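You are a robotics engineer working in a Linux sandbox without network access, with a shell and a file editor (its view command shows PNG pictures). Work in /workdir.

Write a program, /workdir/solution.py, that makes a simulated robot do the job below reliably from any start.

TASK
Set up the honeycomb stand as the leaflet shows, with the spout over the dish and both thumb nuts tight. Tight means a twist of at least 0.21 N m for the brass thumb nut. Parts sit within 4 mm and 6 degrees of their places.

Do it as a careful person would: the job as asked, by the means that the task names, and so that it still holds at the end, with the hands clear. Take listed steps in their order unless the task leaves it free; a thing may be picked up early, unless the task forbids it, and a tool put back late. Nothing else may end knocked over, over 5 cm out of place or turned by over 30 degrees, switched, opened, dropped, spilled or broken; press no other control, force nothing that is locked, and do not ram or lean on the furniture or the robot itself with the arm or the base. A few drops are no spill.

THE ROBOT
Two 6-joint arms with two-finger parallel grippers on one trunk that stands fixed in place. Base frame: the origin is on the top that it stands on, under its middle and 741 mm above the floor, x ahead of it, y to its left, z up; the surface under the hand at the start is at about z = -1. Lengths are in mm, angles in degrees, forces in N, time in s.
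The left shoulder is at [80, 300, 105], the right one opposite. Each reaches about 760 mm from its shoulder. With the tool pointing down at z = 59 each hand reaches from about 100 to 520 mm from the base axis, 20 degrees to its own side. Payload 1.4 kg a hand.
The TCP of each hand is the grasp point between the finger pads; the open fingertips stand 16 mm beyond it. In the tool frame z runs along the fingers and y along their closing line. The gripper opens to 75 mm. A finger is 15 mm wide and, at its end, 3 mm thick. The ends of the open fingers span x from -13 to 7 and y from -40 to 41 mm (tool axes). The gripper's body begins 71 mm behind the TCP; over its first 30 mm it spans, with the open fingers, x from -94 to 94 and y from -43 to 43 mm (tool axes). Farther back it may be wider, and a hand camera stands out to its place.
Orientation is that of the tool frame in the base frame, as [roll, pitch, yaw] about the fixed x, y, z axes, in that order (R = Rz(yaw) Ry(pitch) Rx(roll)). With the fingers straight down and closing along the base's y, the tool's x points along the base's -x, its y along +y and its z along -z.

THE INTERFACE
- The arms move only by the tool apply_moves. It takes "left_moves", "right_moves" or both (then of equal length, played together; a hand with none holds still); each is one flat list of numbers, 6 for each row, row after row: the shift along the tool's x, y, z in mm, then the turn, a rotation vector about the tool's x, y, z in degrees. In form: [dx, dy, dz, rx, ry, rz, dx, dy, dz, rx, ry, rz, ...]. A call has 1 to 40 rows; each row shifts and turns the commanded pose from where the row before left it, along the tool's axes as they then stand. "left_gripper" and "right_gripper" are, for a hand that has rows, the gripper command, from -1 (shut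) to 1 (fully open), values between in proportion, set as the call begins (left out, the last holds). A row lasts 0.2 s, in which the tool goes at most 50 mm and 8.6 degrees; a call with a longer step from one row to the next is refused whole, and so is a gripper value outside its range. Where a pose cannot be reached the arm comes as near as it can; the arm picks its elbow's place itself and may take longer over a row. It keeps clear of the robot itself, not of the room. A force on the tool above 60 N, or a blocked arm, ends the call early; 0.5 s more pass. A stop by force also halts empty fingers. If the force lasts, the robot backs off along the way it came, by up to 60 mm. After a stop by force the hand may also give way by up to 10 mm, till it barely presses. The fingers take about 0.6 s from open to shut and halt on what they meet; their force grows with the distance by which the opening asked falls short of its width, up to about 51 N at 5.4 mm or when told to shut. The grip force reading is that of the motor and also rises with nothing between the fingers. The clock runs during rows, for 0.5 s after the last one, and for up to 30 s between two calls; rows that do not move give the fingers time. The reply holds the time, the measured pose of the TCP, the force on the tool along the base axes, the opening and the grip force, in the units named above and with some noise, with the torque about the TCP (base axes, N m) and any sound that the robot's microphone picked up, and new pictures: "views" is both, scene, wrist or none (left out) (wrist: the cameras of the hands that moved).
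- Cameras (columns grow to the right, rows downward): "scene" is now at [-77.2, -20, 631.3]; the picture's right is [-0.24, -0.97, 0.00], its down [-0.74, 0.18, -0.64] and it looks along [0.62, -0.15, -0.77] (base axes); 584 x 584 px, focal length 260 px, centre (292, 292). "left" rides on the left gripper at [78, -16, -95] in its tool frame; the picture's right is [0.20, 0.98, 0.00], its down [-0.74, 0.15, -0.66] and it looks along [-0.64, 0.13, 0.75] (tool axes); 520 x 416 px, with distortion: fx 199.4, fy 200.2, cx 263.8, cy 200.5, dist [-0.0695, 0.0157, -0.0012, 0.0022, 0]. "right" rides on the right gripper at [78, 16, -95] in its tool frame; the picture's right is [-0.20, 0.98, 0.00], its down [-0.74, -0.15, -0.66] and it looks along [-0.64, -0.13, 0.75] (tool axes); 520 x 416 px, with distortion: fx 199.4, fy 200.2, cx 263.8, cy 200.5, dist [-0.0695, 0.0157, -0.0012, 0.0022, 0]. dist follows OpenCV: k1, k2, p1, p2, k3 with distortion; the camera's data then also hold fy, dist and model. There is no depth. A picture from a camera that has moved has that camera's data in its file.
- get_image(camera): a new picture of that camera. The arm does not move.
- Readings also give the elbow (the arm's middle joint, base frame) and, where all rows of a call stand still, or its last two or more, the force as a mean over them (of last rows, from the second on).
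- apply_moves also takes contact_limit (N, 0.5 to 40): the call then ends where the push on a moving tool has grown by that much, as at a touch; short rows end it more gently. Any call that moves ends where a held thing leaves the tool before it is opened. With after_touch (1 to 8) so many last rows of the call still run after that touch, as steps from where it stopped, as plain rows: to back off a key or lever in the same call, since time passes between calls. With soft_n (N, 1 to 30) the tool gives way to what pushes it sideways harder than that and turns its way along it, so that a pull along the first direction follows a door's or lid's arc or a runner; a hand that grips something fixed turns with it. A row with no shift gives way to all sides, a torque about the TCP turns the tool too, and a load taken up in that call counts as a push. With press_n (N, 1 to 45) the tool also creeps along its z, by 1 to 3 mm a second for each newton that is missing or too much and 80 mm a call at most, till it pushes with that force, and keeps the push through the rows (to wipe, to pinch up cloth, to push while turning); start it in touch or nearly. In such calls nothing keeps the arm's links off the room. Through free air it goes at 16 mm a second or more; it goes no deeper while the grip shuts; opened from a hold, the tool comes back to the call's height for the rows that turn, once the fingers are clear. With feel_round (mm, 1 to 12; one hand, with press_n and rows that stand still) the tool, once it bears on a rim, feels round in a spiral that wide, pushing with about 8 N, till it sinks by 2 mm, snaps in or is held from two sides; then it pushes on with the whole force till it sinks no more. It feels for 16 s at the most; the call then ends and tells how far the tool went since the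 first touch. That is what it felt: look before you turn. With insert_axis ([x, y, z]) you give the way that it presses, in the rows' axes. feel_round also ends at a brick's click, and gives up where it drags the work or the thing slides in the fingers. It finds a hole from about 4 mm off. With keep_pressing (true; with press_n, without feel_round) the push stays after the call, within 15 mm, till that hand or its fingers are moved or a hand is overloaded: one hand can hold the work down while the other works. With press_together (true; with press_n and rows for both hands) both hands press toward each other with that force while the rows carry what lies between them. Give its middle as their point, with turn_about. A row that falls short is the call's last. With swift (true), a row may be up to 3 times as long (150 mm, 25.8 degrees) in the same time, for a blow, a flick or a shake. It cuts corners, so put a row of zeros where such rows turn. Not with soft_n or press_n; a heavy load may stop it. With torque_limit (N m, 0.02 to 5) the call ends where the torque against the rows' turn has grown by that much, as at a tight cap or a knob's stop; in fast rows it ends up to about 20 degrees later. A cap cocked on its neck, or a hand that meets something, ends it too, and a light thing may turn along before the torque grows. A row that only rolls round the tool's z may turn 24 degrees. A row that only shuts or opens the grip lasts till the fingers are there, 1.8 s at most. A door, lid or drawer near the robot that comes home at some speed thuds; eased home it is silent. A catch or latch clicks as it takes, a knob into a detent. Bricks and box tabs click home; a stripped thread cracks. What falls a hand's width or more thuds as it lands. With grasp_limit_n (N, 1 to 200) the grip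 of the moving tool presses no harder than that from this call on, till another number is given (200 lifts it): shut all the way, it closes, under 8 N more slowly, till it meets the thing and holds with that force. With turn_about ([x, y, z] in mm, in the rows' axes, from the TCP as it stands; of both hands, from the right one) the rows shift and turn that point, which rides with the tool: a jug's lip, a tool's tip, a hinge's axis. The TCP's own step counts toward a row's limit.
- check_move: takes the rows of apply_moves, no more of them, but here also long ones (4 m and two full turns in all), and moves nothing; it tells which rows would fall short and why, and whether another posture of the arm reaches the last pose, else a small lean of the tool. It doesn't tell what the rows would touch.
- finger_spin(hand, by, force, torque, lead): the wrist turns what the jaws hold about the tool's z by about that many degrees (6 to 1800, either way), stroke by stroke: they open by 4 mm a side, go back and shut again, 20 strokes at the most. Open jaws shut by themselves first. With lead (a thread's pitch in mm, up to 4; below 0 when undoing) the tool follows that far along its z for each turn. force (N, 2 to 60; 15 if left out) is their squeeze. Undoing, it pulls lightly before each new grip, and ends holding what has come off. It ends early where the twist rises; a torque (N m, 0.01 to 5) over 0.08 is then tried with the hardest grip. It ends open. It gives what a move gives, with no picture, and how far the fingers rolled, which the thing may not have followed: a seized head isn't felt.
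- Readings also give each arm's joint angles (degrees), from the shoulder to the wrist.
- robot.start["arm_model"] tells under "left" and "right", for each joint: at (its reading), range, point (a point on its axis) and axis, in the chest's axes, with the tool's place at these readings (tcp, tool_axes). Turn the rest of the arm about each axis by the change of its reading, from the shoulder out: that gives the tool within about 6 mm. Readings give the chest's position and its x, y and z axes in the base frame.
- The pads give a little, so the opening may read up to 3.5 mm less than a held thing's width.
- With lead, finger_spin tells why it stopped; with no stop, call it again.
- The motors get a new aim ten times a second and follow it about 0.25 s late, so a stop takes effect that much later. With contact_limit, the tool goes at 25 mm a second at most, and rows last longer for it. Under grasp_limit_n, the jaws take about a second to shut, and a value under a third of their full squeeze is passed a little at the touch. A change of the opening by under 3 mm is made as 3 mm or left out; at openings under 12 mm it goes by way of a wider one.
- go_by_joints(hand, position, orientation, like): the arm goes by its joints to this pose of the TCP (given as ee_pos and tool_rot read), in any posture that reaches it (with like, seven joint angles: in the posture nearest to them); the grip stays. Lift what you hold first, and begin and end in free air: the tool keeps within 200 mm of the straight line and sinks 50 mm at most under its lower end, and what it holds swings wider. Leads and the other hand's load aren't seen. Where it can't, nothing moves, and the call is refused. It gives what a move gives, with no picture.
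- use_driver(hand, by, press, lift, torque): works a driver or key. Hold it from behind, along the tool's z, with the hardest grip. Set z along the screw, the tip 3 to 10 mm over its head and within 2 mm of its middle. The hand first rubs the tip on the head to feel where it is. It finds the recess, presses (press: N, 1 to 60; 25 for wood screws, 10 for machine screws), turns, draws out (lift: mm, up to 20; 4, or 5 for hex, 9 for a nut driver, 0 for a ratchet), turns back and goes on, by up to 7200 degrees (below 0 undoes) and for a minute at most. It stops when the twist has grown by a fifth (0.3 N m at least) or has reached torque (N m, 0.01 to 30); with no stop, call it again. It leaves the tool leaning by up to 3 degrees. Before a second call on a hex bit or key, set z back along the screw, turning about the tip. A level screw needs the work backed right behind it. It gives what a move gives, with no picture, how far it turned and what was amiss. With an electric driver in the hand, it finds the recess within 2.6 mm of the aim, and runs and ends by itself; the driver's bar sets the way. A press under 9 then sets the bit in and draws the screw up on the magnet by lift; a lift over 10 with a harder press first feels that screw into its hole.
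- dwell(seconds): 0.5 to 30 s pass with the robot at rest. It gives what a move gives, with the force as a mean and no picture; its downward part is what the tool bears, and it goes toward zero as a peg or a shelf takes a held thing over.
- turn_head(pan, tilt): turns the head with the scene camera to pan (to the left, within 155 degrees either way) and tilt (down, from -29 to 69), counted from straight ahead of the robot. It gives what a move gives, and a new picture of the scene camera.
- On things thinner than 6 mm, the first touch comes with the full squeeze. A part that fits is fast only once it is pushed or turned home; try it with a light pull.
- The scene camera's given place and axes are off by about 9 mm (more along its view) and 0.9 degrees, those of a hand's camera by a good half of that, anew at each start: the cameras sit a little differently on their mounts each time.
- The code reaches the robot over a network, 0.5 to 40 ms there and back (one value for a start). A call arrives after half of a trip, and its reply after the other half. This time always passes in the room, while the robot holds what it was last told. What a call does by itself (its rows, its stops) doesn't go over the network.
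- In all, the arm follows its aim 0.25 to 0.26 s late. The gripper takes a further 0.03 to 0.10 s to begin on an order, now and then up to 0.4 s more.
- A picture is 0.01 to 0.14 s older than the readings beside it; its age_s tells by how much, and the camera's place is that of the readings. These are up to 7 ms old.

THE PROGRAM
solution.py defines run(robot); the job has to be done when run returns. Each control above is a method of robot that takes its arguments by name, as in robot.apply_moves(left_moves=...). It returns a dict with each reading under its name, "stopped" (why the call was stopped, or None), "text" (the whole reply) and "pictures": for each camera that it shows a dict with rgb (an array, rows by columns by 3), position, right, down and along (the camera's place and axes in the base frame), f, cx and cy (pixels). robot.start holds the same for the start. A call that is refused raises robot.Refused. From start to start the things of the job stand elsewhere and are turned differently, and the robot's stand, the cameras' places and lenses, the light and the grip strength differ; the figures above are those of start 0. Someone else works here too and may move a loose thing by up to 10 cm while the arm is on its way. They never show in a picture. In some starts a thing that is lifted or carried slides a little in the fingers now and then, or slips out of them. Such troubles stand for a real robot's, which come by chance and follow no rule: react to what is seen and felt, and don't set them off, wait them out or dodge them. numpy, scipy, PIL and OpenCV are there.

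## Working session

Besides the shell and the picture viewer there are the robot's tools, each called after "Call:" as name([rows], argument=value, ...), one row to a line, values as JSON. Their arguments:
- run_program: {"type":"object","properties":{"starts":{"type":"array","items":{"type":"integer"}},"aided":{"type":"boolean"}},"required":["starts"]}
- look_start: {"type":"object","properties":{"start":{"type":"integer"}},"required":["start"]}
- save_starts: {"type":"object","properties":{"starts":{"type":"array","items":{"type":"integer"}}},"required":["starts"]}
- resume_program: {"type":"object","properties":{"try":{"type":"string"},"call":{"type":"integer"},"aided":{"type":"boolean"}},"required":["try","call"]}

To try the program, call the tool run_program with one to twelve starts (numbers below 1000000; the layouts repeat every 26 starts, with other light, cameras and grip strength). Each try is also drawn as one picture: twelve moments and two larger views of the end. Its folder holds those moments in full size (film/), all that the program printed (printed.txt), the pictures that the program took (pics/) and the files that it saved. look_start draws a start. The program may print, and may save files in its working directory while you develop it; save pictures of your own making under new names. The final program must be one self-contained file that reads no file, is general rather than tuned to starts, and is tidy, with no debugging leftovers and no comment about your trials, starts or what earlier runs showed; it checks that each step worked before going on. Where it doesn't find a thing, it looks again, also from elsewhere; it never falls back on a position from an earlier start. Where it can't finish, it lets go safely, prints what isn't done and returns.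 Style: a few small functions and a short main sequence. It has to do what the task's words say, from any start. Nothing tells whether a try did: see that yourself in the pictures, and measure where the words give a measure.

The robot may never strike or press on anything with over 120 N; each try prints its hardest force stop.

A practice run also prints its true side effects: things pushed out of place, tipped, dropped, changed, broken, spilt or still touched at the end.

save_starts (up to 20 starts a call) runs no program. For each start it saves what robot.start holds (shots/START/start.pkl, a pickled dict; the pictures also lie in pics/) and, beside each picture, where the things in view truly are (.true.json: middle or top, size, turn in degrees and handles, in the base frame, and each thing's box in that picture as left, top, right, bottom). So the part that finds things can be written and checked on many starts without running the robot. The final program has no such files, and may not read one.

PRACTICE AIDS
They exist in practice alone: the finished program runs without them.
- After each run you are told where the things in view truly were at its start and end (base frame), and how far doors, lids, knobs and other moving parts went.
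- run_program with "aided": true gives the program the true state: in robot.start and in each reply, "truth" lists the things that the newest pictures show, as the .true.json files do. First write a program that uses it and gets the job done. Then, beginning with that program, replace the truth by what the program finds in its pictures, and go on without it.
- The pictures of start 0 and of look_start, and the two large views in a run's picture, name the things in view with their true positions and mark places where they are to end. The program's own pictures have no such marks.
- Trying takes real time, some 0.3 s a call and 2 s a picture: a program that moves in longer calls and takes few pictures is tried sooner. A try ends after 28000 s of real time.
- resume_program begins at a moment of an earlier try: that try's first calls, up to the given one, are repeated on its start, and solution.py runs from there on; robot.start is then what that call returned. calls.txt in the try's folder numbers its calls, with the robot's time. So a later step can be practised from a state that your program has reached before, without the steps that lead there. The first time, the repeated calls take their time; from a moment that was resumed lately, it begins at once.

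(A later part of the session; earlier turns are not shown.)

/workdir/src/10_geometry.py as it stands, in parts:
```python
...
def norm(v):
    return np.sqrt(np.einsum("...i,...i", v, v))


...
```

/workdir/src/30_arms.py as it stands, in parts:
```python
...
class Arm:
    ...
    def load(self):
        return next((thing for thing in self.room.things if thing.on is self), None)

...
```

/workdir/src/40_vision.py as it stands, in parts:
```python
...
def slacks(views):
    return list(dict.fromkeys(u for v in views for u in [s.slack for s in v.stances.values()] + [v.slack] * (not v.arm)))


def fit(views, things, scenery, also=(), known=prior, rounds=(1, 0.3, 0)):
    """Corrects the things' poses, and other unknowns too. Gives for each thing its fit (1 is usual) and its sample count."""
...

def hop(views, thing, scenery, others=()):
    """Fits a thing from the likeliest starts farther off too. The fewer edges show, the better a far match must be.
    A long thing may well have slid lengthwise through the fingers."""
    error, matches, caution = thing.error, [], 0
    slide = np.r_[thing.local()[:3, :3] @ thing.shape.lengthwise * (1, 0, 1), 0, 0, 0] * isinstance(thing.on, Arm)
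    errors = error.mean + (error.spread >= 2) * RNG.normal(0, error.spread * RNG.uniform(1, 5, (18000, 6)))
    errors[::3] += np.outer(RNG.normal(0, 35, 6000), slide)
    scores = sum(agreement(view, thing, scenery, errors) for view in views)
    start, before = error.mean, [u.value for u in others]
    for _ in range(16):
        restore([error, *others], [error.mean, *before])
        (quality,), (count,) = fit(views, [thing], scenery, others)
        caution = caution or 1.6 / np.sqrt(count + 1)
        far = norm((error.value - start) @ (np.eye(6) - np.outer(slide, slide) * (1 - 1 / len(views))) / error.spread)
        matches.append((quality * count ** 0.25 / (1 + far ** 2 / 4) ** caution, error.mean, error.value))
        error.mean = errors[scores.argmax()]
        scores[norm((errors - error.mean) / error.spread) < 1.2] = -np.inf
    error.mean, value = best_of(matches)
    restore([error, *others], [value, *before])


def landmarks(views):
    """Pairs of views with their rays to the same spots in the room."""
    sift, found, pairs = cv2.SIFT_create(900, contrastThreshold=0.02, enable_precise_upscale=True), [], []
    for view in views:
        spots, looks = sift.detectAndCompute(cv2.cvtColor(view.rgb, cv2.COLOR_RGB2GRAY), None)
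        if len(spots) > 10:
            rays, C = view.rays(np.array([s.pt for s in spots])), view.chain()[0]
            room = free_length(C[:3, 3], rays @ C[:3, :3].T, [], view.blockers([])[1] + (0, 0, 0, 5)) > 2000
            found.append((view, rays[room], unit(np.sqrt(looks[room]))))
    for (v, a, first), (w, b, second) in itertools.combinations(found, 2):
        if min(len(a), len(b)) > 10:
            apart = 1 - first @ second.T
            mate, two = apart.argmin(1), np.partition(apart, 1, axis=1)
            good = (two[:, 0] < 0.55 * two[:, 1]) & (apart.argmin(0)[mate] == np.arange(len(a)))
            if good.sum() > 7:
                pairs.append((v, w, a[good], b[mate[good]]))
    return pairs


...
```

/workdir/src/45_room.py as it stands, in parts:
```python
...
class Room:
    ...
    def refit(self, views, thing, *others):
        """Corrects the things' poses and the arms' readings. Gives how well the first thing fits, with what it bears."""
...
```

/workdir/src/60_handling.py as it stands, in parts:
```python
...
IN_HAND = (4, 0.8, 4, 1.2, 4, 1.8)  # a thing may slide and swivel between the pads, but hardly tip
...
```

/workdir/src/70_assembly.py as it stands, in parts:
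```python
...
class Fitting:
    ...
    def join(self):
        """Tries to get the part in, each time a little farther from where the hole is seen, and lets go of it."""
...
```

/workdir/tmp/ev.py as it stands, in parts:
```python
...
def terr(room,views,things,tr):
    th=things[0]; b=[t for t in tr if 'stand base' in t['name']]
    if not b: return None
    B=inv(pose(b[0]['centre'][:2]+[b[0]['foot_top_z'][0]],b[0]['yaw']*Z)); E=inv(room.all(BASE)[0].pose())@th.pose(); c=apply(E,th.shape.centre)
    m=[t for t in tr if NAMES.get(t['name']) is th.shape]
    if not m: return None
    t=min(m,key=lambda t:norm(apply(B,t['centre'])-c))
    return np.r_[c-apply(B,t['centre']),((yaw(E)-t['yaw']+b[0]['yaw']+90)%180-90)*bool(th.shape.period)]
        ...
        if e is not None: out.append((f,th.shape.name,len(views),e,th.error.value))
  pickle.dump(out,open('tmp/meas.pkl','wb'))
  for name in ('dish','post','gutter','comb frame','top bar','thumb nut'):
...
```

```bash
cd /workdir && cat > tmp/ev2.py <<'E'
__name__='x'; exec(open('tmp/ev.py').read())
import multiprocessing as mp
SRC=open('src/40_vision.py').read(); HOP=SRC[SRC.index('def hop('):SRC.index('def landmarks(')]
def one(job):
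    f,var=job; G=globals(); src=HOP
    for a,b in var.get('sub',()): assert a in src; src=src.replace(a,b)
    exec(src,G); G['RNG']=np.random.default_rng(0)
    room,views,things,tr,res=pickle.load(open(f,'rb')); th=things[0]; th.error.spread[:]=var.get('spread',IN_HAND)
    for u in slacks(views): u.value=u.value*0
    room.refit(views,*things[1:2],*things[2:]) if 0 else fit(views,things[1:],room.things,slacks(views))
    room.refit(views,*things); return terr(room,views,things,tr)
def test(name,variants,step=1):
    L=[o for o in pickle.load(open('tmp/meas.pkl','rb')) if o[1]==name]; seen={}
    L=[o for o in L if seen.setdefault((o[0].split('/')[1],o[2]),[]).append(1) or len(seen[o[0].split('/')[1],o[2]])<=4][::step]
    with mp.Pool(2) as p:
        for label,var in variants.items():
            E=np.abs(p.map(one,[(o[0],var) for o in L])); nv=np.array([o[2] for o in L])
            print(name,label,' | '.join(f'{k}v n{len(e)} yaw>1.5 {(e[:,3]>1.5).sum()} >2.5 {(e[:,3]>2.5).sum()} xy>2 {(norm(e[:,:2])>2).sum()} >3 {(norm(e[:,:2])>3).sum()} mean {norm(e[:,:2]).mean():.2f}' for k in (2,4) for e in [E[nv==k]] if len(e)),flush=True)
exec(sys.argv[1])
E
time python3 tmp/ev2.py "test('post',{'cur':{},'tight':{'spread':(4,.5,4,.6,4,.6)},'tighter':{'spread':(4,.4,4,.3,4,.3)}})"
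```

```text
Traceback (most recent call last):
  File "/workdir/tmp/ev2.py", line 19, in <module>
    exec(sys.argv[1])
    ~~~~^^^^^^^^^^^^^
  File "<string>", line 1, in <module>
  File "/workdir/tmp/ev2.py", line 17, in test
    E=np.abs(p.map(one,[(o[0],var) for o in L])); nv=np.array([o[2] for o in L])
             ~~~~~^^^^^^^^^^^^^^^^^^^^^^^^^^^^^
_pickle.PicklingError: Can't pickle <function one at 0x7fee07597740>: import of module 'x' failed

real	0m0.816s
user	0m0.722s
sys	0m0.079s
```

```bash
cd /workdir && wc -l src/*.py && cat dev/mk.sh dev/res.sh && cat tmp/ev2.py | head -60
```

```text
  205 src/10_geometry.py
  162 src/20_parts.py
  169 src/30_arms.py
  348 src/40_vision.py
  122 src/45_room.py
  235 src/50_planning.py
  182 src/60_handling.py
  298 src/70_assembly.py
 1721 total
#!/bin/bash
# dev/mk.sh exp.py : src + harness + experiment -> solution.py
cd /workdir; python3 - "$@" <<'P'
import glob,sys
files=sorted(glob.glob('src/[0-9]*.py'))+(['dev/harness.py']+sys.argv[1:] if sys.argv[1:] else [])
open('solution.py','w').write('\n\n'.join(open(f).read().strip()+'\n' for f in files))
P
python3 -m py_compile solution.py && wc -l solution.py
#!/bin/bash
# dev/res.sh RUN call steps | dev/res.sh (no resume)
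cd /workdir; if [ -z "$1" ]; then R="None,9"; else R="('$1',$2),${3:-9}"; fi
sed -i "s|^RESUME,STEPS=.*|RESUME,STEPS=$R|" tmp/full.py; dev/mk.sh tmp/full.py
__name__='x'; exec(open('tmp/ev.py').read())
import multiprocessing as mp
SRC=open('src/40_vision.py').read(); HOP=SRC[SRC.index('def hop('):SRC.index('def landmarks(')]
def one(job):
    f,var=job; G=globals(); src=HOP
    for a,b in var.get('sub',()): assert a in src; src=src.replace(a,b)
    exec(src,G); G['RNG']=np.random.default_rng(0)
    room,views,things,tr,res=pickle.load(open(f,'rb')); th=things[0]; th.error.spread[:]=var.get('spread',IN_HAND)
    for u in slacks(views): u.value=u.value*0
    room.refit(views,*things[1:2],*things[2:]) if 0 else fit(views,things[1:],room.things,slacks(views))
    room.refit(views,*things); return terr(room,views,things,tr)
def test(name,variants,step=1):
    L=[o for o in pickle.load(open('tmp/meas.pkl','rb')) if o[1]==name]; seen={}
    L=[o for o in L if seen.setdefault((o[0].split('/')[1],o[2]),[]).append(1) or len(seen[o[0].split('/')[1],o[2]])<=4][::step]
    with mp.Pool(2) as p:
        for label,var in variants.items():
            E=np.abs(p.map(one,[(o[0],var) for o in L])); nv=np.array([o[2] for o in L])
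            print(name,label,' | '.join(f'{k}v n{len(e)} yaw>1.5 {(e[:,3]>1.5).sum()} >2.5 {(e[:,3]>2.5).sum()} xy>2 {(norm(e[:,:2])>2).sum()} >3 {(norm(e[:,:2])>3).sum()} mean {norm(e[:,:2]).mean():.2f}' for k in (2,4) for e in [E[nv==k]] if len(e)),flush=True)
exec(sys.argv[1])
```

```bash
cd /workdir && cat src/60_handling.py
```

```text
# ---------------------------------------------------------------- handling

IN_HAND = (4, 0.8, 4, 1.2, 4, 1.8)  # a thing may slide and swivel between the pads, but hardly tip
SLID = (12, 0.8, 12, 1.2, 4, 1.8)


def travel(arm, goal, opening=None):
    """Moves the arm through free air, and sets the fingers on the way."""
    ways = [route(arm, goal, max(opening or 0, arm.opening)) for _ in range(3 if arm.load else 1)]
    way = min(ways, key=lambda w: norm(np.diff(w, axis=0) * LEVERS).sum())
    path = np.vstack([ramp(a, b, 28 if arm.load else 40) for a, b in zip(way, way[1:])])
    path += np.outer(np.linspace(1, 0, len(path)), arm.trim)
    arm.trim, arm.slack = np.zeros(6), Unknown(*2.5 * SLACK)
    if opening:
        arm.play(path[:len(path) // 2 + 1])
        path = path[len(path) // 2:]
    arm.play(path, opening)
    if arm.load:
        arm.weigh()


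def park(arm):
    if not np.allclose(arm.goal, arm.berth):
        travel(arm, arm.berth)


def watch(arm, points, views=(), avoid=()):
    """Takes a picture of the points from close by, and from another side than the given views."""
    room, target, q = arm.room, points.mean(0), RNG.uniform(*RANGE.T, (80000, 6))
    C = np.vstack([arm.frames(part)[:, 6] @ MOUNT[arm.hand] for part in np.split(q, 20)])
    ahead, away, far = C[:, :3, 2], unit(C[:, :3, 3] - target), norm(C[:, :3, 3] - target)
    merit = (arm.leeway(q) > 4) * (norm(ahead + away) < 0.55) * (far > 110 + 0.6 * norm(points - target).max())
    merit = merit * np.clip(0.4 + 2 * away[:, 2], 0, 1) / (far + 0.04 * norm((q - arm.goal) * LEVERS))
    for view in views:
        merit *= 0.15 + norm(np.cross(away, unit(view.chain()[0][:3, 3] - target)))
    best = np.argsort(-merit)[:np.count_nonzero(merit)]
    if len(best):
        others = [arm.other.body(load=arm.other.load), *avoid]
        best = best[arm_gaps(*arm.spheres(q[best], arm.opening), room.placed(), others).min(1) > 28][:50]
    solids, spheres = [(t.pose(), t.shape) for t in room.things], np.c_[arm.other.spheres(arm.other.goal, arm.other.opening)]
    for k in best:
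        sight = points - C[k, :3, 3]
        reach = free_length(C[k, :3, 3], unit(sight), solids, np.vstack([spheres, np.c_[arm.spheres(q[k], arm.opening)] + (0, 0, 0, 4)]))
        merit[k] *= np.mean((reach > norm(sight) - 1) & (unit(sight) @ ahead[k] > 0.7))
    for k in best[np.argsort(-merit[best])[:3]]:
        with contextlib.suppress(NoWay):
            travel(arm, q[k])
            return room.look(arm)
    return []


def grip(arm, width, force=200, spare=4):
    arm.send([arm.aim], 0, grasp_limit_n=force)
    if arm.opening > width + 0.5:
        arm.send([arm.aim] * 2)
    if not max(width - 6, EMPTY) < arm.opening < width + spare:
        raise Trouble("the fingers did not get hold of it")


def release(arm, by=14):
    """Takes the strain out of the arm where it stands, and opens the fingers."""
    with contextlib.suppress(Trouble):
        arm.send(np.linspace(arm.aim, arm.read, 3)[1:])
    arm.goal, arm.trim = arm.stance.joints(), -arm.slack.value
    if arm.load:
        arm.load.put(arm.load.pose())
    arm.send([arm.aim], arm.opening + by)


def back_off(arm):
    path = arm.solve(arm.pose() @ shifted(Z, np.linspace(0, -BACK * 2 / 3, 6)))
    arm.play(path[np.minimum.accumulate(arm.leeway(path)) > min(arm.leeway(path[0]), 0) - 3])


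def sweep(arm, tools):
    """The room that an arm and its load will need at some tool poses."""
    return [arm.body(q, 75, arm.load) for q in arm.solve(np.array(tools))]


def take(arm, thing, G, width, skew=np.eye(4)):
    """Takes a thing from where it lies or from the other hand. Met askew, it squares up as it is lifted."""
    room, giver, opening = arm.room, thing.on, min(width + 24, 75)
    backs = arm.solve(thing.pose() @ G @ skew @ shifted(Z, np.linspace(-BACK, -BACK / 2, 6)))
    travel(arm, backs[np.minimum(arm.leeway(backs, opening), 2).argmax()], opening)
    room.confirm(room.look(*room.arms) if giver else room.look(arm), thing if giver else lying(thing, 3, 3))
    for back in (22, 8, 0):
        arm.anchor()
        arm.glide(thing.pose() @ G @ skew @ shifted(Z, -back))
    thing.missing = not giver
    grip(arm, width, spare=4 + abs(twist(skew)[3]))
    thing.put(inv(G), arm, IN_HAND)
    thing.missing = False
    held = shifted(Z, 0 if giver else headroom(room, thing)) @ arm.pose()
    arm.glide(held, 6)
    if giver:
        release(giver)
        back_off(giver)
    arm.weigh()
    arm.glide(held, 6)
    with contextlib.suppress(Trouble):
        room.confirm(room.look(arm), thing)


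def put_down(thing, T):
    arm, room = thing.on, thing.on.room
    tools = shifted(Z, (LIFT, 0)) @ T @ inv(thing.local())
    travel(arm, arm.solve(tools[0]))
    views = room.look(arm)
    room.refit(views + watch(arm.other, apply(thing.pose(), thing.shape.points), views, sweep(arm, tools)), thing)
    for height in (15, 5, -4):
        arm.anchor()
        arm.glide(shifted(Z, height) @ T @ inv(thing.local()), 4)
    release(arm)
    thing.put(thing.shape.settled(T))
    back_off(arm)
    room.confirm(room.look(*room.arms), lying(thing, 4, 4))


def plan(room, thing, goals, between):
    """A chain of grasps to one of the goals. Failing that, it tries more waystations, a farther berth, and a skewed grasp."""
    for parking, skews in ((room.parking, SQUARE), (room.parking, SQUARE), (FAR_BACK, SQUARE), (FAR_BACK, SKEWED)):
        room.parking = parking
        with contextlib.suppress(NoWay):
            return Plan(room, thing, goals, between).chain(skews)
        between += waystations(room, thing) + waystations(room, thing)
    raise NoWay("no way to grasp it and bring it there")


def bring(room, thing, goals):
    """Gets the thing into a hand that can take it to one of the goals, and gives that goal."""
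    between = waystations(room, thing)
    for _ in range(8):
        (start, arm, G, width), (station, taker, H, breadth), *_ = plan(room, thing, goals, between)
        park(arm.other)
        if thing.on is not arm:
            thing.put(start.T)
            take(arm, thing, G, width, start.skew)
        elif station in goals:
            return station
        elif station.kind == "table":
            put_down(thing, station.T)
        else:
            travel(arm, arm.solve(station.T @ G))
            take(taker, thing, H, breadth)
    raise Trouble("it does not come to lie right in the fingers")


def withdraw(room, keep=False):
    """Lets go of what is not carried, puts down what is unless it is to be kept, and parks the free arms."""
    for arm in room.arms:
        if arm.load and arm.opening < EMPTY:
            arm.load.missing = True
            arm.load.put(NOWHERE)
    for arm in sorted(room.arms, key=lambda a: a.load is not None):
        thing = arm.load
        if thing and keep and not any(other.missing for other in room.things):
            continue
        with contextlib.suppress(Trouble):
            if thing:
                spots = [Station("table", shifted(Z, drop) @ T, LIFT, drop / 2)
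                         for T, drop in zip(free_spots(room, thing), 15 * (0, 0, 8, 20))]
                put_down(thing, bring(room, thing, spots).T)
            elif arm_gaps(*arm.spheres(arm.goal[None], 75), room.placed(), [arm.other.body(load=arm.other.load)]).min() < 15:
                release(arm)
                back_off(arm)
        for _ in range(3):
            with contextlib.suppress(Trouble):
                park(arm)


def persist(room, step, part):
    """Carries out a step, starting afresh after each mishap."""
    room.parking = PARKED
    for attempt in range(14):
        try:
            room.find_missing()
            return step(room, part)
        except Trouble as trouble:
            print(f"{part.shape.name}: {trouble}")
            room.busy.mishaps.append(room.busy.goal)
            withdraw(room, keep=attempt % 2 == 0)
    raise Trouble("too many mishaps")
```

```bash
cd /workdir && cat src/70_assembly.py
```

```text
# ---------------------------------------------------------------- assembling

HOVER, SEAT, SOCKETS = 12, pose((-4, 0, 202)), pose([(110, 29, 9), (-110, 29, 9)], [180 * Z, 0 * Z])
CATCH, THREAD = 30, 2160  # a nut's turn till it has caught, and till it is down on the bar; the pitch is 1 mm
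TWIST = 0.4  # N m, enough above the 0.21 asked to make up for the noise of the reading


class Place:
    """Where a part belongs on another, how far it slides down to get there, and the spots that have to mate."""

    def __init__(self, shape, on, T, depth, marks, drops=(0,)):
        self.shape, self.on, self.T, self.depth, self.marks, self.drops = shape, on, T, depth, apply(T, marks), drops
        self.thing = None

    def middle(self):
        return apply(self.on.pose() @ self.T, self.shape.centre)

    def goals(self):
        """For each way the part can go in: its station, its final pose, and how far it has to slide by itself."""
        return {Station("goal", self.on.pose() @ self.T @ shifted(Z, drop) @ way, self.depth + HOVER - drop, drop / 3,
                        -CATCH * (self.shape is NUT)): (self.T @ way, drop) for way in self.shape.ways for drop in self.drops}


def around(r, z, *spots):
    return [(x + r * c, y + r * s, z) for x, y in spots or [(0, 0)] for c, s in circle(1)]


def leaflet(room):
    """The places of the parts, in the leaflet's order."""
    base, drops = room.all(BASE)[0], (0, 10, 20, 35, 50)
    return [Place(DISH, base, pose((0, -42, 27.5)), 7, around(32, 8)),
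            *[Place(POST, base, T, 19, around(26, 22)) for T in SOCKETS],
            Place(GUTTER, base, pose((0, 8, 75)), 138, around(8, 128, (104, 21), (-104, 21)), drops),
            Place(FRAME, base, pose((0, 29, 97)), 116, around(8, 106, (104, 0), (-104, 0)), drops),
            Place(BAR, base, pose((0, 29, 199)), 19, around(5, 18, (114, 0), (-114, 0)), (0, 5, 12)),
            *[Place(NUT, post, SEAT @ shifted(Z, THREAD / 360), 1, around(5, 1) + around(16, 24)) for post in room.all(POST)]]


class Fitting:
    """A held part over its place, watched by both hands."""

    def __init__(self, room, place):
        goals = place.goals()
        self.home, self.drop = goals[bring(room, place.thing, list(goals))]
        self.room, self.place, self.thing, self.arm, self.aside = room, place, place.thing, place.thing.on, (0, 0)

    def tool(self, height, turn=0):
        return self.place.on.pose() @ pose((*self.aside, height)) @ self.home @ turned(Z, turn) @ inv(self.thing.local())

    def miss(self):
        """How far the mating spots of the part are from where they end."""
        spots = self.place.marks - self.place.depth * Z
        return apply(inv(self.place.on.pose()) @ self.thing.pose() @ inv(self.home), spots) - spots

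    def height(self):
        return self.miss()[:, 2].mean()

    def measure(self, anew):
        """Finds how the part lies in the fingers and where the stand is; anew, the other hand picks new viewpoints."""
        room, arm, place = self.room, self.arm, self.place
        views = room.look(arm) if anew else room.look(*room.arms)
        avoid = sweep(arm, [self.tool(height, turn) for height in np.arange(0, place.depth, 35)
                            for turn in {0, -CATCH * (place.shape is NUT)}])
        whole, marks = apply(self.thing.pose(), place.shape.points), apply(place.on.pose(), place.marks)
        for points in (whole, marks, marks) * anew:
            views += watch(arm.other, points, views, avoid)
        base, *parts = room.stand()
        room.confirm(views, lying(base, 3, 1), *parts)
        room.confirm(views, self.thing, base, *parts)

    def settle(self, height):
        """Brings the part to rest over its place, and tells whether it got there. If not, it may have slid far in the fingers."""
        for _ in range(6):
            self.arm.anchor()
            self.arm.glide(self.tool(height), 3)
            astray = norm((self.miss() - (*self.aside, height)) * (1, 1, 0.25)).max()
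            if astray < 0.9:
                break
        self.thing.error.spread[:] = IN_HAND if astray < 3.5 else SLID
        return astray < 3.5

    def wiggle(self):
        """Presses on the part, harder each time, and turns it to and fro. Tells whether it sank."""
        height, angle = self.height(), 250 / norm(np.ptp(self.place.marks, axis=0))
        for effort in (0.6, 1):
            turns = effort * angle * np.array([0, 0.6, 0, -0.6, 0, 1, 0, -1, 0])
            self.arm.play(self.arm.solve(self.tool(height - 5 * effort, turns)), push=3 * effort)
            if self.height() < height - 2.5:
                return True
        return False

    def slide_in(self, attempt):
        """Lowers the part till it is held up. Tells whether it is then seen to be far enough in."""
        depth, aim, wiggles = self.place.depth, np.inf, 2
        if not self.settle(depth + 4):
            return False
        while aim > self.drop - 4:
            aim = max(self.height() - 11, self.drop - 4)
            self.arm.glide(self.tool(aim), 3.5)
            if self.height() < max(aim, self.drop) + 4:
                self.arm.anchor(0.4)
            elif wiggles and self.wiggle():
                wiggles -= 1
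            else:
                break
        enough = min(self.drop + min(depth / 2, 12 + 8 * attempt), depth - 2.5)
        if self.height() < enough:
            self.measure(False)
        return self.height() < enough + 1

    def catch_thread(self):
        """Presses the nut on the stud and turns it. Tells whether it then withstands a light pull."""
        arm = self.arm
        if not self.settle(3.5):
            return False
        for turn in (0, -CATCH):
            arm.glide(self.tool(-1, turn), 2, push=2.5)
        low = self.height()
        arm.glide(self.tool(10, -CATCH), 2)
        return self.height() < max(low + 4, 7)

    def insert(self, attempt):
        """Tells whether the part went in, and else draws it out. One that is stuck after a mishap stays, or the stand would come along."""
        arm, depth, screwed = self.arm, self.place.depth, self.place.shape is NUT
        try:
            if self.catch_thread() if screwed else self.slide_in(attempt):
                return True
            arm.glide(self.tool(depth + HOVER), 5)
            return False
        except Trouble:
            with contextlib.suppress(Trouble):
                arm.glide(self.tool(depth + HOVER), 5)
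            if arm.opening < EMPTY or self.height() > (7 if screwed else depth - 2):
                raise
            return True

    def join(self):
        """Tries to get the part in, each time a little farther from where the hole is seen, and lets go of it."""
        arm, place, pinch = self.arm, self.place, inv(self.thing.local())[:3, 3]
        travel(arm, arm.solve(self.tool(place.depth + HOVER)))
        for attempt in range(9):
            self.measure(attempt % 3 == 0)
            if norm(apply(self.thing.local(), pinch)) > 15:
                raise Trouble("it slid in the fingers")
            self.aside = apply(turned(Z, 137.5 * attempt), X * attempt ** 0.5)[:2]
            if self.insert(attempt):
                release(arm)
                self.thing.put(self.home, place.on, (0.3, 0.25) if place.shape in (POST, NUT) else (1, 0.6))
                return back_off(arm)
        raise Trouble("it does not go in")


def nut_grip(nut, lean, turns):
    """Tool poses that pinch a nut with the very fingertips, clear of the bar."""
    slant = pose(4 * np.sin(np.radians(lean)) * X, (180 - lean) * Y)
    return pose(nut.middle() + 3 * Z) @ turned(Z, turns) @ slant @ pose((-1.5, 0, -11.5))


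def longest_stroke(room, nut):
    """The arm, its lean, and the first and last bearing of the longest turn that it can give the nut."""
    turns, strokes = np.arange(720, 0, -2.5), []
    for arm, lean in itertools.product(room.arms, range(-60, 76, 5)):
        q = arm.solve(shifted(Z, -3) @ nut_grip(nut, lean, turns))
        centres, radii = arm.spheres(q, 46)
        spare = arm_gaps(centres, radii, room.placed(nut), [arm.other.body(arm.other.berth)])
        free = (arm.leeway(q) > 2.5) & (spare > 0.06 * norm(centres - nut.middle())[:, :-1]).all(1)
        stretch = turns[max(np.split(np.arange(len(turns)), np.flatnonzero(~free)), key=len)[1:]]
        if len(stretch) > 6:
            half = min(np.ptp(stretch), 125) / 2
            strokes.append((half - abs(lean) / 100, arm, lean, stretch.mean() + half, stretch.mean() - half))
    if not strokes:
        raise Trouble("no hand can turn it")
    return best_of(strokes)


def tighten(room, nut):
    """Screws the nut down stroke by stroke, till it stops a fresh grip at once with the full twist."""
    arm, lean, first, last = longest_stroke(room, nut)

    def arc(a, b, step, lift=0):
        return arm.solve(shifted(Z, lift) @ nut_grip(nut, lean, np.linspace(a, b, int(abs(b - a) / step) + 2)))

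    park(arm.other)
    bearing, stiff = first, False
    travel(arm, arm.solve(nut_grip(nut, lean, (first + last) / 2) @ shifted(Z, -20)), 46)
    views = room.look(arm)
    arm.play(arc((first + last) / 2, first, 5, 6))
    room.confirm(views + room.look(arm), nut, *[thing for thing in room.stand() if thing is not nut])
    for _ in range(int(1.3 * THREAD / (first - last)) + 4):
        arm.trim = -arm.slack.value
        arm.play(arc(bearing, first, 7.8, 3))
        arm.anchor()
        arm.play(arc(first, first, 1))
        left = 360 * (nut.local() - SEAT)[2, 3]
        gentle = stiff or left < first - last + 400
        grip(arm, 28, 200 if gentle else 20)
        begun, was_stiff, stiff = arm.pose(), stiff, False
        try:
            arm.play(arc(first, last, 3 if gentle else 7.8), torque_limit=TWIST)
        except Trouble as stop:
            if "torque" not in str(stop):
                raise
            stiff = True
        turn = twist(arm.pose() @ inv(begun))[5]
        arm.send([arm.aim], 46)
        bearing = first + turn
        nut.put(shifted(Z, max(turn, -left) / 360) @ nut.local(), nut.on)
        if stiff and was_stiff and turn > -45:
            nut.put(SEAT, nut.on)
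            return back_off(arm)
    raise Trouble("it does not get tight")


def inspect(room, place):
    """Checks that a part sits in its place, from more sides if in doubt. The gutter may droop till the frame is on it."""
    thing, views = place.thing, room.look(*room.arms)
    home, spread = thing.local(), thing.error.spread
    for arm in (None, *room.arms):
        if arm:
            views += watch(arm, apply(thing.pose(), thing.shape.points), views[2:])
        quality = room.refit(views, thing.doubt(2, 2, 4, 2, 2, 2), *[t for t in room.stand() if t is not thing])
        seen, shift = thing.pose(), thing.middle() - apply(place.on.pose() @ home, thing.shape.centre)
        tilt = norm(thing.error.value[3:5 + bool(thing.shape.period)])
        thing.put(home, place.on, spread)
        if quality > 0.65 and norm(shift) < 4.5 and tilt < (8 if thing.shape is GUTTER else 5):
            return
    if thing.shape is not NUT:
        thing.put(seen)
    thing.missing = quality <= 0.55
    raise Trouble("it does not sit right")


def find_groove(room, post):
    """Looks at a post's top from close by, to tell which side its groove is on. Gives how clearly a stud shows, and the pose."""
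    views = []
    for arm in sorted(2 * room.arms, key=lambda a: abs(norm(a.seat[:3, 3] - post.middle()) - 380)):
        if len(views) < 2 + fallen(post):
            park(arm.other)
            views += watch(arm, apply(post.pose(), POST_TOP.edges[:, :3]), views)
    room.confirm(views, lying(post, 3, 3))
    ways = post.pose() @ turned(Z, (0, 180))
    post.put(max(ways, key=lambda T: fit(views, [Thing(POST_TOP, T)], room.things, rounds=[0])[0]))
    stud = Thing(STUD, post.pose())
    strengths = edge_terms(views, [stud], room.things, [stud.error], 0)[2][:, 0]
    return strengths.sum() / (len(strengths) + 5), post.pose()


def fallen(thing):
    return thing.pose()[2, 2] < 0.7


def find_top(room, post):
    """Of a fallen post, either end may be the top."""
    first = find_groove(room, post)
    if fallen(post):
        post.put(post.pose() @ pose(192 * Z, 180 * X))
        post.put(*best_of([first, find_groove(room, post)]))


def make_way(room, thing):
    """If the posts will bar the way to a part once they stand, moves it to where both hands can get at it."""
    later, base = copy.copy(room), room.all(BASE)[0]
    later.things = [t for t in room.things if t.shape is not POST] + [Thing(POST, base.pose() @ T) for T in SOCKETS]
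    cost, start = Plan(later, thing, [], []).exact, Station("start", thing.pose(), LIFT)
    if cost(start).min() > Plan(room, thing, [], []).exact(start).min() + 8:
        later.things += room.all(POST)
        spots = [Station("table", T, LIFT) for T in free_spots(later, thing)]
        for spot in spots:
            spot.cost = np.minimum(cost(spot).min(1), 20).sum()
        put_down(thing, bring(room, thing, spots).T)


def install(room, place):
    """Gets a part to sit in its place."""
    if not place.thing or place.thing.on is not place.on:
        free = [thing for thing in room.all(place.shape) if thing not in room.stand()]
        place.thing = min(free, key=lambda thing: (not thing.on, norm(thing.middle() - place.middle())))
        if place.shape is POST and not place.thing.on:
            find_top(room, place.thing)
        Fitting(room, place).join()
    if place.shape is NUT:
        tighten(room, place.thing)
    inspect(room, place)


def run(robot):
    room, left = Room(robot), None
    try:
        room.explore()
        for thing in room.all(GUTTER, FRAME, BAR, NUT):
            persist(room, make_way, thing)
        left = leaflet(room)
        while left:
            persist(room, install, left[0])
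            left.pop(0)
    except Trouble as trouble:
        print(f"Not done ({trouble}):", ", ".join(place.shape.name for place in left) if left else "all of it")
    withdraw(room)
```

```bash
cd /workdir && cat src/40_vision.py | sed -n 150,348p
```

```text
def slacks(views):
    return list(dict.fromkeys(u for v in views for u in [s.slack for s in v.stances.values()] + [v.slack] * (not v.arm)))


def fit(views, things, scenery, also=(), known=prior, rounds=(1, 0.3, 0)):
    """Corrects the things' poses, and other unknowns too. Gives for each thing its fit (1 is usual) and its sample count."""
    free = [t.error for t in things] + list(also)
    for loose in rounds:
        J, offsets, strengths, owner = edge_terms(views, things, scenery, free, loose)
        step, fits = align(J, offsets, strengths, *known(free), 1 + int(40 * loose ** 2))
        advance(free, step)
    counts = np.bincount(owner, minlength=len(things))
    return np.bincount(owner, fits, len(things)) / (counts + 3) / [CLARITY.get(t.shape, 0.42) for t in things], counts


def grain(image):
    """The directions of a picture's edges, as complex numbers of twice their angle from the vertical."""
    slope = (cv2.Sobel(image, cv2.CV_32F, 0, 1) + 1j * cv2.Sobel(image, cv2.CV_32F, 1, 0)) * (SHADE / 8)
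    doubled = -np.einsum("ijk,ijk->ij", slope, slope)
    return doubled / (np.abs(doubled) + 35)


def agreement(view, thing, scenery, errors):
    """For many errors of a thing's pose, roughly how well its edges run along those of the picture."""
    C, T = view.chain()[0], thing.chain(view)[0]
    points, _, along = (samples[::2] for samples in outline(view, C, T, thing.shape, view.blockers(scenery)))
    moves = inv(C) @ T @ inv(thing.local()) @ thing.pivot @ pose(errors[:, :3], errors[:, 3:]) @ thing.offset @ inv(T)
    lines, scores = gaussian_filter(grain(view.image), 2) - 0.7 * gaussian_filter(grain(view.image), 6), []
    for part in np.array_split(np.float32(moves), 15):
        pixels, inside = view.project(apply(part, np.float32(points)))
        u, v = np.int16(pixels * inside[..., None] + 0.5).transpose(2, 0, 1)
        scores.append((lines[v, u] * inside) @ np.complex64(along @ (-1j, 1)) ** 2)
    return np.concatenate(scores).real


def hop(views, thing, scenery, others=()):
    """Fits a thing from the likeliest starts farther off too. The fewer edges show, the better a far match must be.
    A long thing may well have slid lengthwise through the fingers."""
    error, matches, caution = thing.error, [], 0
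    slide = np.r_[thing.local()[:3, :3] @ thing.shape.lengthwise * (1, 0, 1), 0, 0, 0] * isinstance(thing.on, Arm)
    errors = error.mean + (error.spread >= 2) * RNG.normal(0, error.spread * RNG.uniform(1, 5, (18000, 6)))
    errors[::3] += np.outer(RNG.normal(0, 35, 6000), slide)
    scores = sum(agreement(view, thing, scenery, errors) for view in views)
    start, before = error.mean, [u.value for u in others]
    for _ in range(16):
        restore([error, *others], [error.mean, *before])
        (quality,), (count,) = fit(views, [thing], scenery, others)
        caution = caution or 1.6 / np.sqrt(count + 1)
        far = norm((error.value - start) @ (np.eye(6) - np.outer(slide, slide) * (1 - 1 / len(views))) / error.spread)
        matches.append((quality * count ** 0.25 / (1 + far ** 2 / 4) ** caution, error.mean, error.value))
        error.mean = errors[scores.argmax()]
        scores[norm((errors - error.mean) / error.spread) < 1.2] = -np.inf
    error.mean, value = best_of(matches)
    restore([error, *others], [value, *before])


def landmarks(views):
    """Pairs of views with their rays to the same spots in the room."""
    sift, found, pairs = cv2.SIFT_create(900, contrastThreshold=0.02, enable_precise_upscale=True), [], []
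    for view in views:
        spots, looks = sift.detectAndCompute(cv2.cvtColor(view.rgb, cv2.COLOR_RGB2GRAY), None)
        if len(spots) > 10:
            rays, C = view.rays(np.array([s.pt for s in spots])), view.chain()[0]
            room = free_length(C[:3, 3], rays @ C[:3, :3].T, [], view.blockers([])[1] + (0, 0, 0, 5)) > 2000
            found.append((view, rays[room], unit(np.sqrt(looks[room]))))
    for (v, a, first), (w, b, second) in itertools.combinations(found, 2):
        if min(len(a), len(b)) > 10:
            apart = 1 - first @ second.T
            mate, two = apart.argmin(1), np.partition(apart, 1, axis=1)
            good = (two[:, 0] < 0.55 * two[:, 1]) & (apart.argmin(0)[mate] == np.arange(len(a)))
            if good.sum() > 7:
                pairs.append((v, w, a[good], b[mate[good]]))
    return pairs


def landmark_terms(pairs, free, tolerance):
    """Normal equations that make the rays of each landmark meet."""
    H, g = prior(free)
    chains = {view: view.chain() for view in {view for pair in pairs for view in pair[:2]}}
    for v, w, a, b in pairs:
        (A, first), (B, second) = chains[v], chains[w]
        a, b, t = a @ A[:3, :3].T, b @ B[:3, :3].T, (B - A)[:3, 3]
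        scale = 200 / (np.hypot(norm(np.cross(t, a)), norm(np.cross(t, b))) + 1)
        normal = np.cross(a, b)
        miss, push = scale * (normal @ t), normal - np.outer(normal @ unit(t), unit(t))
        J = scale[:, None] * np.c_[push, np.cross(B[:3, 3], push) + np.cross(b, np.cross(t, a))]
        weighted, S = 2 * J.T * (tolerance / (tolerance ** 2 + miss ** 2)) ** 2, columns(free, second, first)
        H, g = H + S.T @ (weighted @ J) @ S, g - S.T @ (weighted @ miss)
    return H, g


CELL = 4
PERCH = shifted(Z, 28)  # a thing that was dropped may lie on the base or on a holder
GRID = np.stack(np.meshgrid(np.arange(-80, 944, CELL), np.arange(-864, 864, CELL), [0], indexing="ij"), -1)[:, :, 0]


def overheads(views, scenery):
    """Gives a function: for a height, the tints and edge directions that the views agree on over the table."""
    prepared = []
    for view in views:
        C, (rows, cols) = view.chain()[0], view.rgb.shape[:2]
        rays = view.rays(np.mgrid[0:rows:4, 0:cols:4][::-1].reshape(2, -1).T + 1.5) @ C[:3, :3].T
        length = free_length(C[:3, 3], rays, *view.blockers(scenery))
        ground = C[:3, 3] + rays * C[2, 3] / np.maximum(-rays[:, 2:], 1e-3)
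        bare = (length > 2000) & (np.abs(ground[:, 0] - 300) < 260) & (np.abs(ground[:, 1]) < 560)
        if bare.sum() > 50:
            rgb = (view.rgb + 8.0) / (np.median(view.rgb[::4, ::4].reshape(-1, 3)[bare], 0) + 8)
            warm, light = np.clip(2 * np.log(rgb[..., 0] / rgb[..., 2]) - 0.25, 0, 1), np.log(rgb.mean(2))
            tints = np.dstack([warm, np.clip(2.5 * light - 0.3, 0, 1) * (1 - warm), np.clip(-1.6 * light - 0.3, 0, 1) * (1 - warm)])
            depth = cv2.resize(cv2.erode(np.float32(length).reshape(view.rgb[::4, ::4].shape[:2]), None), (cols, rows),
                               interpolation=cv2.INTER_NEAREST)
            prepared.append((view, np.float32(inv(C)), cv2.convertScaleAbs(np.dstack([255 * tints, depth / 6]))))

    @functools.cache
    def overhead(z):
        tints, lines, count = 0, 0, 1.0
        for view, A, layers in prepared:
            points = apply(A, np.float32(GRID + z * Z))
            pixels, inside = view.project(points)
            layers, image = (cv2.remap(m, pixels, None, cv2.INTER_LINEAR, borderMode=cv2.BORDER_REPLICATE) for m in (layers, view.image))
            seen = np.float32(inside & (layers[..., 3] > norm(points) / 6))
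            tints, lines, count = tints + layers[..., :3] * seen[..., None], lines + seen * grain(image), count + seen
        return tints / count[..., None] / 255, lines / count
    return overhead


def candidates(shape, rest, overhead, count):
    """The likeliest poses of a shape that lies on the table in the given way, with their scores."""
    def stamp(points, values, blur):
        template = np.zeros(GRID.shape[:2], np.complex64)
        np.add.at(template, tuple(np.rint(points[:, :2] / CELL).astype(int).T), values)
        return np.conj(fft.fft2(template)) * blur

    blur = np.float32(np.exp(-16 * (fft.fftfreq(len(GRID))[:, None] ** 2 + fft.fftfreq(GRID.shape[1]) ** 2)))
    bottom, *_, top = sorted(apply(rest, shape.corners[0])[:, 2])
    points, steps = apply(rest, shape.edges[:, :3]), unit(shape.edges[:, 3:6]) @ rest[:3, :3].T
    rim = (np.abs(points[:, 2] - top) < 7) & (np.abs(steps[:, 2]) < 0.5)
    layers = [(fft.fft2(overhead(round(top))[1]), points[rim], (steps[rim, 0] + 1j * steps[rim, 1]) ** 2 / rim.sum(), 2)]
    flat = np.mgrid[-230:231:3, -130:131:3, 0:1].reshape(3, -1).T
    levels = np.arange(top, bottom + 10.5, -55)
    for z in levels:
        gap = box_gaps(flat + (z - 2) * Z, rest @ shape.solids, shape.halves)
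        core, halo = gap < 1, (gap > 5) & (gap < 14)
        values = 0.6 * (core / core.sum() - 0.7 * halo / halo.sum()) / len(levels)
        layers.append((fft.fft2(overhead(round(z))[0] @ shape.tint), flat[core | halo], values[core | halo], 0))
    yaws = np.arange(0, max(shape.period, 1) if abs(rest[2, 2]) > 0.9 else 360, min(800 / norm(points[:, :2]).max(), 24))
    scores = np.array([fft.ifft2(sum(spectrum * stamp(apply(turned(Z, yaw), at), values * np.exp(1j * spin * np.radians(yaw)), blur)
                                     for spectrum, at, values, spin in layers)).real.astype(np.float16) for yaw in yaws])
    for _ in range(count):
        k, i, j = np.unravel_index(scores.argmax(), scores.shape)
        yield scores[k, i, j], pose(GRID[i, j], yaws[k] * Z) @ rest
        scores[np.cos(np.radians(yaws - yaws[k])) > 0.7, max(i - 6, 0):i + 7, max(j - 6, 0):j + 7] = -1


def overlaps(thing, others):
    core = apply(thing.pose(), 0.7 * thing.shape.edges[::5, :3] + 0.3 * thing.shape.centre)
    return any(box_gaps(core, o.pose() @ o.shape.solids, o.shape.halves).min() == 0 for o in others)


def lying(thing, mm, degrees):
    """Lets a fit shift the thing on its support and turn it about the vertical."""
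    return thing.doubt(mm, mm, 0.05, 0.02, 0.02, degrees)


def askew(views, thing, scenery, quality):
    """Lets a thing lean, as it may after a fall, if it then fits clearly better. Gives how well it fits."""
    trial = Thing(thing.shape, thing.pose()).doubt(5, min(600 / thing.shape.radius, 15))
    scenery = [other for other in scenery if other is not thing]
    hop(views, trial, scenery)
    leaning = fit(views, [trial], scenery, rounds=[0])[0][0]
    if leaning < max(1.4 * quality, 0.75):
        return quality
    thing.put(trial.pose())
    return leaning


def search(thing, views, scenery):
    """Puts a thing where it matches the views best. A spot where it was missed counts less."""
    shape, overhead, was = thing.shape, overheads(views, scenery), thing.middle()
    usual = shifted(Z, 6 * (shape is FRAME))
    guesses = [(1.3 * (score + 0.5), T) for score, T in candidates(shape, usual, overhead, 24 if shape is POST else 6)]
    if shape is NUT:
        guesses += [(odds / 1.3, T @ way @ NUT.rests[1]) for odds, T in guesses[:2] for way in NUT.ways[::2]]
    guesses += [(score + 0.5, T) for rest in shape.rests[1:] for score, T in candidates(shape, rest, overhead, 4)]
    solid = [other for other in scenery if other is not thing.on and (other.shape, shape) != (CRADLE, FRAME)]
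    if thing.missing and shape is not BASE:
        guesses += [(score + 0.4, T) for rest in shape.rests for score, T in candidates(shape, PERCH @ rest, overhead, 8)
                    if overlaps(Thing(shape, inv(PERCH) @ T), solid)]
    guesses += [(1.2 * max(odds for odds, _ in guesses), thing.pose())] * int(was[2] > 0)
    matches = [(0, True, thing.pose())]
    for odds, T in guesses:
        trial = lying(Thing(shape, T), 4, min(900 / norm(np.ptp(apply(T, shape.points), axis=0)[:2]), 20))
        if not overlaps(trial, solid):
            quality, stayed = fit(views, [trial], scenery)[0][0], norm(trial.middle() - was) < 8
            matches.append((quality ** 2 * odds * (0.6 if thing.missing and stayed else 1), stayed, trial.pose()))
    stayed, T = best_of(matches)
    if not (stayed and thing.on):
        thing.put(T)
```

```bash
cd /workdir && sed -i "1s|.*|__name__='x'; exec(open('tmp/ev.py').read()); __name__='__main__'|" tmp/ev2.py && time timeout 550 python3 tmp/ev2.py "test('post',{'cur':{},'tight':{'spread':(4,.5,4,.6,4,.6)}},2)"
```

```text
post cur 2v n47 yaw>1.5 13 >2.5 6 xy>2 15 >3 4 mean 1.60 | 4v n62 yaw>1.5 6 >2.5 2 xy>2 3 >3 0 mean 1.04
post tight 2v n47 yaw>1.5 7 >2.5 1 xy>2 12 >3 2 mean 1.49 | 4v n62 yaw>1.5 4 >2.5 1 xy>2 2 >3 0 mean 1.02
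real	2m8.772s
user	4m11.769s
sys	0m0.632s
```

```bash
cd /workdir && time timeout 570 python3 tmp/ev2.py "test('post',{'t3':{'spread':(4,.5,4,.6,4,.3)},'t33':{'spread':(4,.5,4,.3,4,.3)}},2); test('bar',{'cur':{},'tight':{'spread':(4,.5,4,.6,4,.6)}},2)"; python3 -c "
import pickle,collections
print(collections.Counter(o[1] for o in pickle.load(open('tmp/meas.pkl','rb'))))"
```

```text
post t3 2v n47 yaw>1.5 8 >2.5 1 xy>2 12 >3 2 mean 1.42 | 4v n62 yaw>1.5 1 >2.5 1 xy>2 1 >3 0 mean 1.03
post t33 2v n47 yaw>1.5 6 >2.5 2 xy>2 11 >3 1 mean 1.32 | 4v n62 yaw>1.5 2 >2.5 1 xy>2 2 >3 0 mean 1.04
bar cur 
bar tight 
Counter({'post': 258, 'top bar': 113, 'dish': 103, 'comb frame': 99, 'gutter': 97, 'thumb nut': 92})
real	2m11.071s
user	4m17.690s
sys	0m0.600s
```

```bash
cd /workdir && time timeout 575 python3 tmp/ev2.py "
for n in ('top bar','comb frame','gutter'): test(n,{'cur':{},'t44':{'spread':(4,.5,4,.4,4,.4)}},2)"
```

```text
top bar cur 2v n13 yaw>1.5 0 >2.5 0 xy>2 4 >3 1 mean 1.42 | 4v n41 yaw>1.5 0 >2.5 0 xy>2 3 >3 0 mean 1.16
top bar t44 2v n13 yaw>1.5 0 >2.5 0 xy>2 2 >3 1 mean 1.65 | 4v n41 yaw>1.5 0 >2.5 0 xy>2 4 >3 0 mean 1.21
comb frame cur 2v n15 yaw>1.5 0 >2.5 0 xy>2 7 >3 6 mean 3.04 | 4v n35 yaw>1.5 0 >2.5 0 xy>2 1 >3 0 mean 0.95
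comb frame t44 2v n15 yaw>1.5 0 >2.5 0 xy>2 8 >3 6 mean 3.65 | 4v n35 yaw>1.5 0 >2.5 0 xy>2 1 >3 0 mean 0.97
gutter cur 2v n36 yaw>1.5 4 >2.5 1 xy>2 17 >3 4 mean 1.96 | 4v n13 yaw>1.5 0 >2.5 0 xy>2 2 >3 0 mean 1.19
gutter t44 2v n36 yaw>1.5 0 >2.5 0 xy>2 19 >3 7 mean 2.37 | 4v n13 yaw>1.5 0 >2.5 0 xy>2 1 >3 0 mean 1.15
real	3m41.559s
user	6m55.863s
sys	0m6.738s
```

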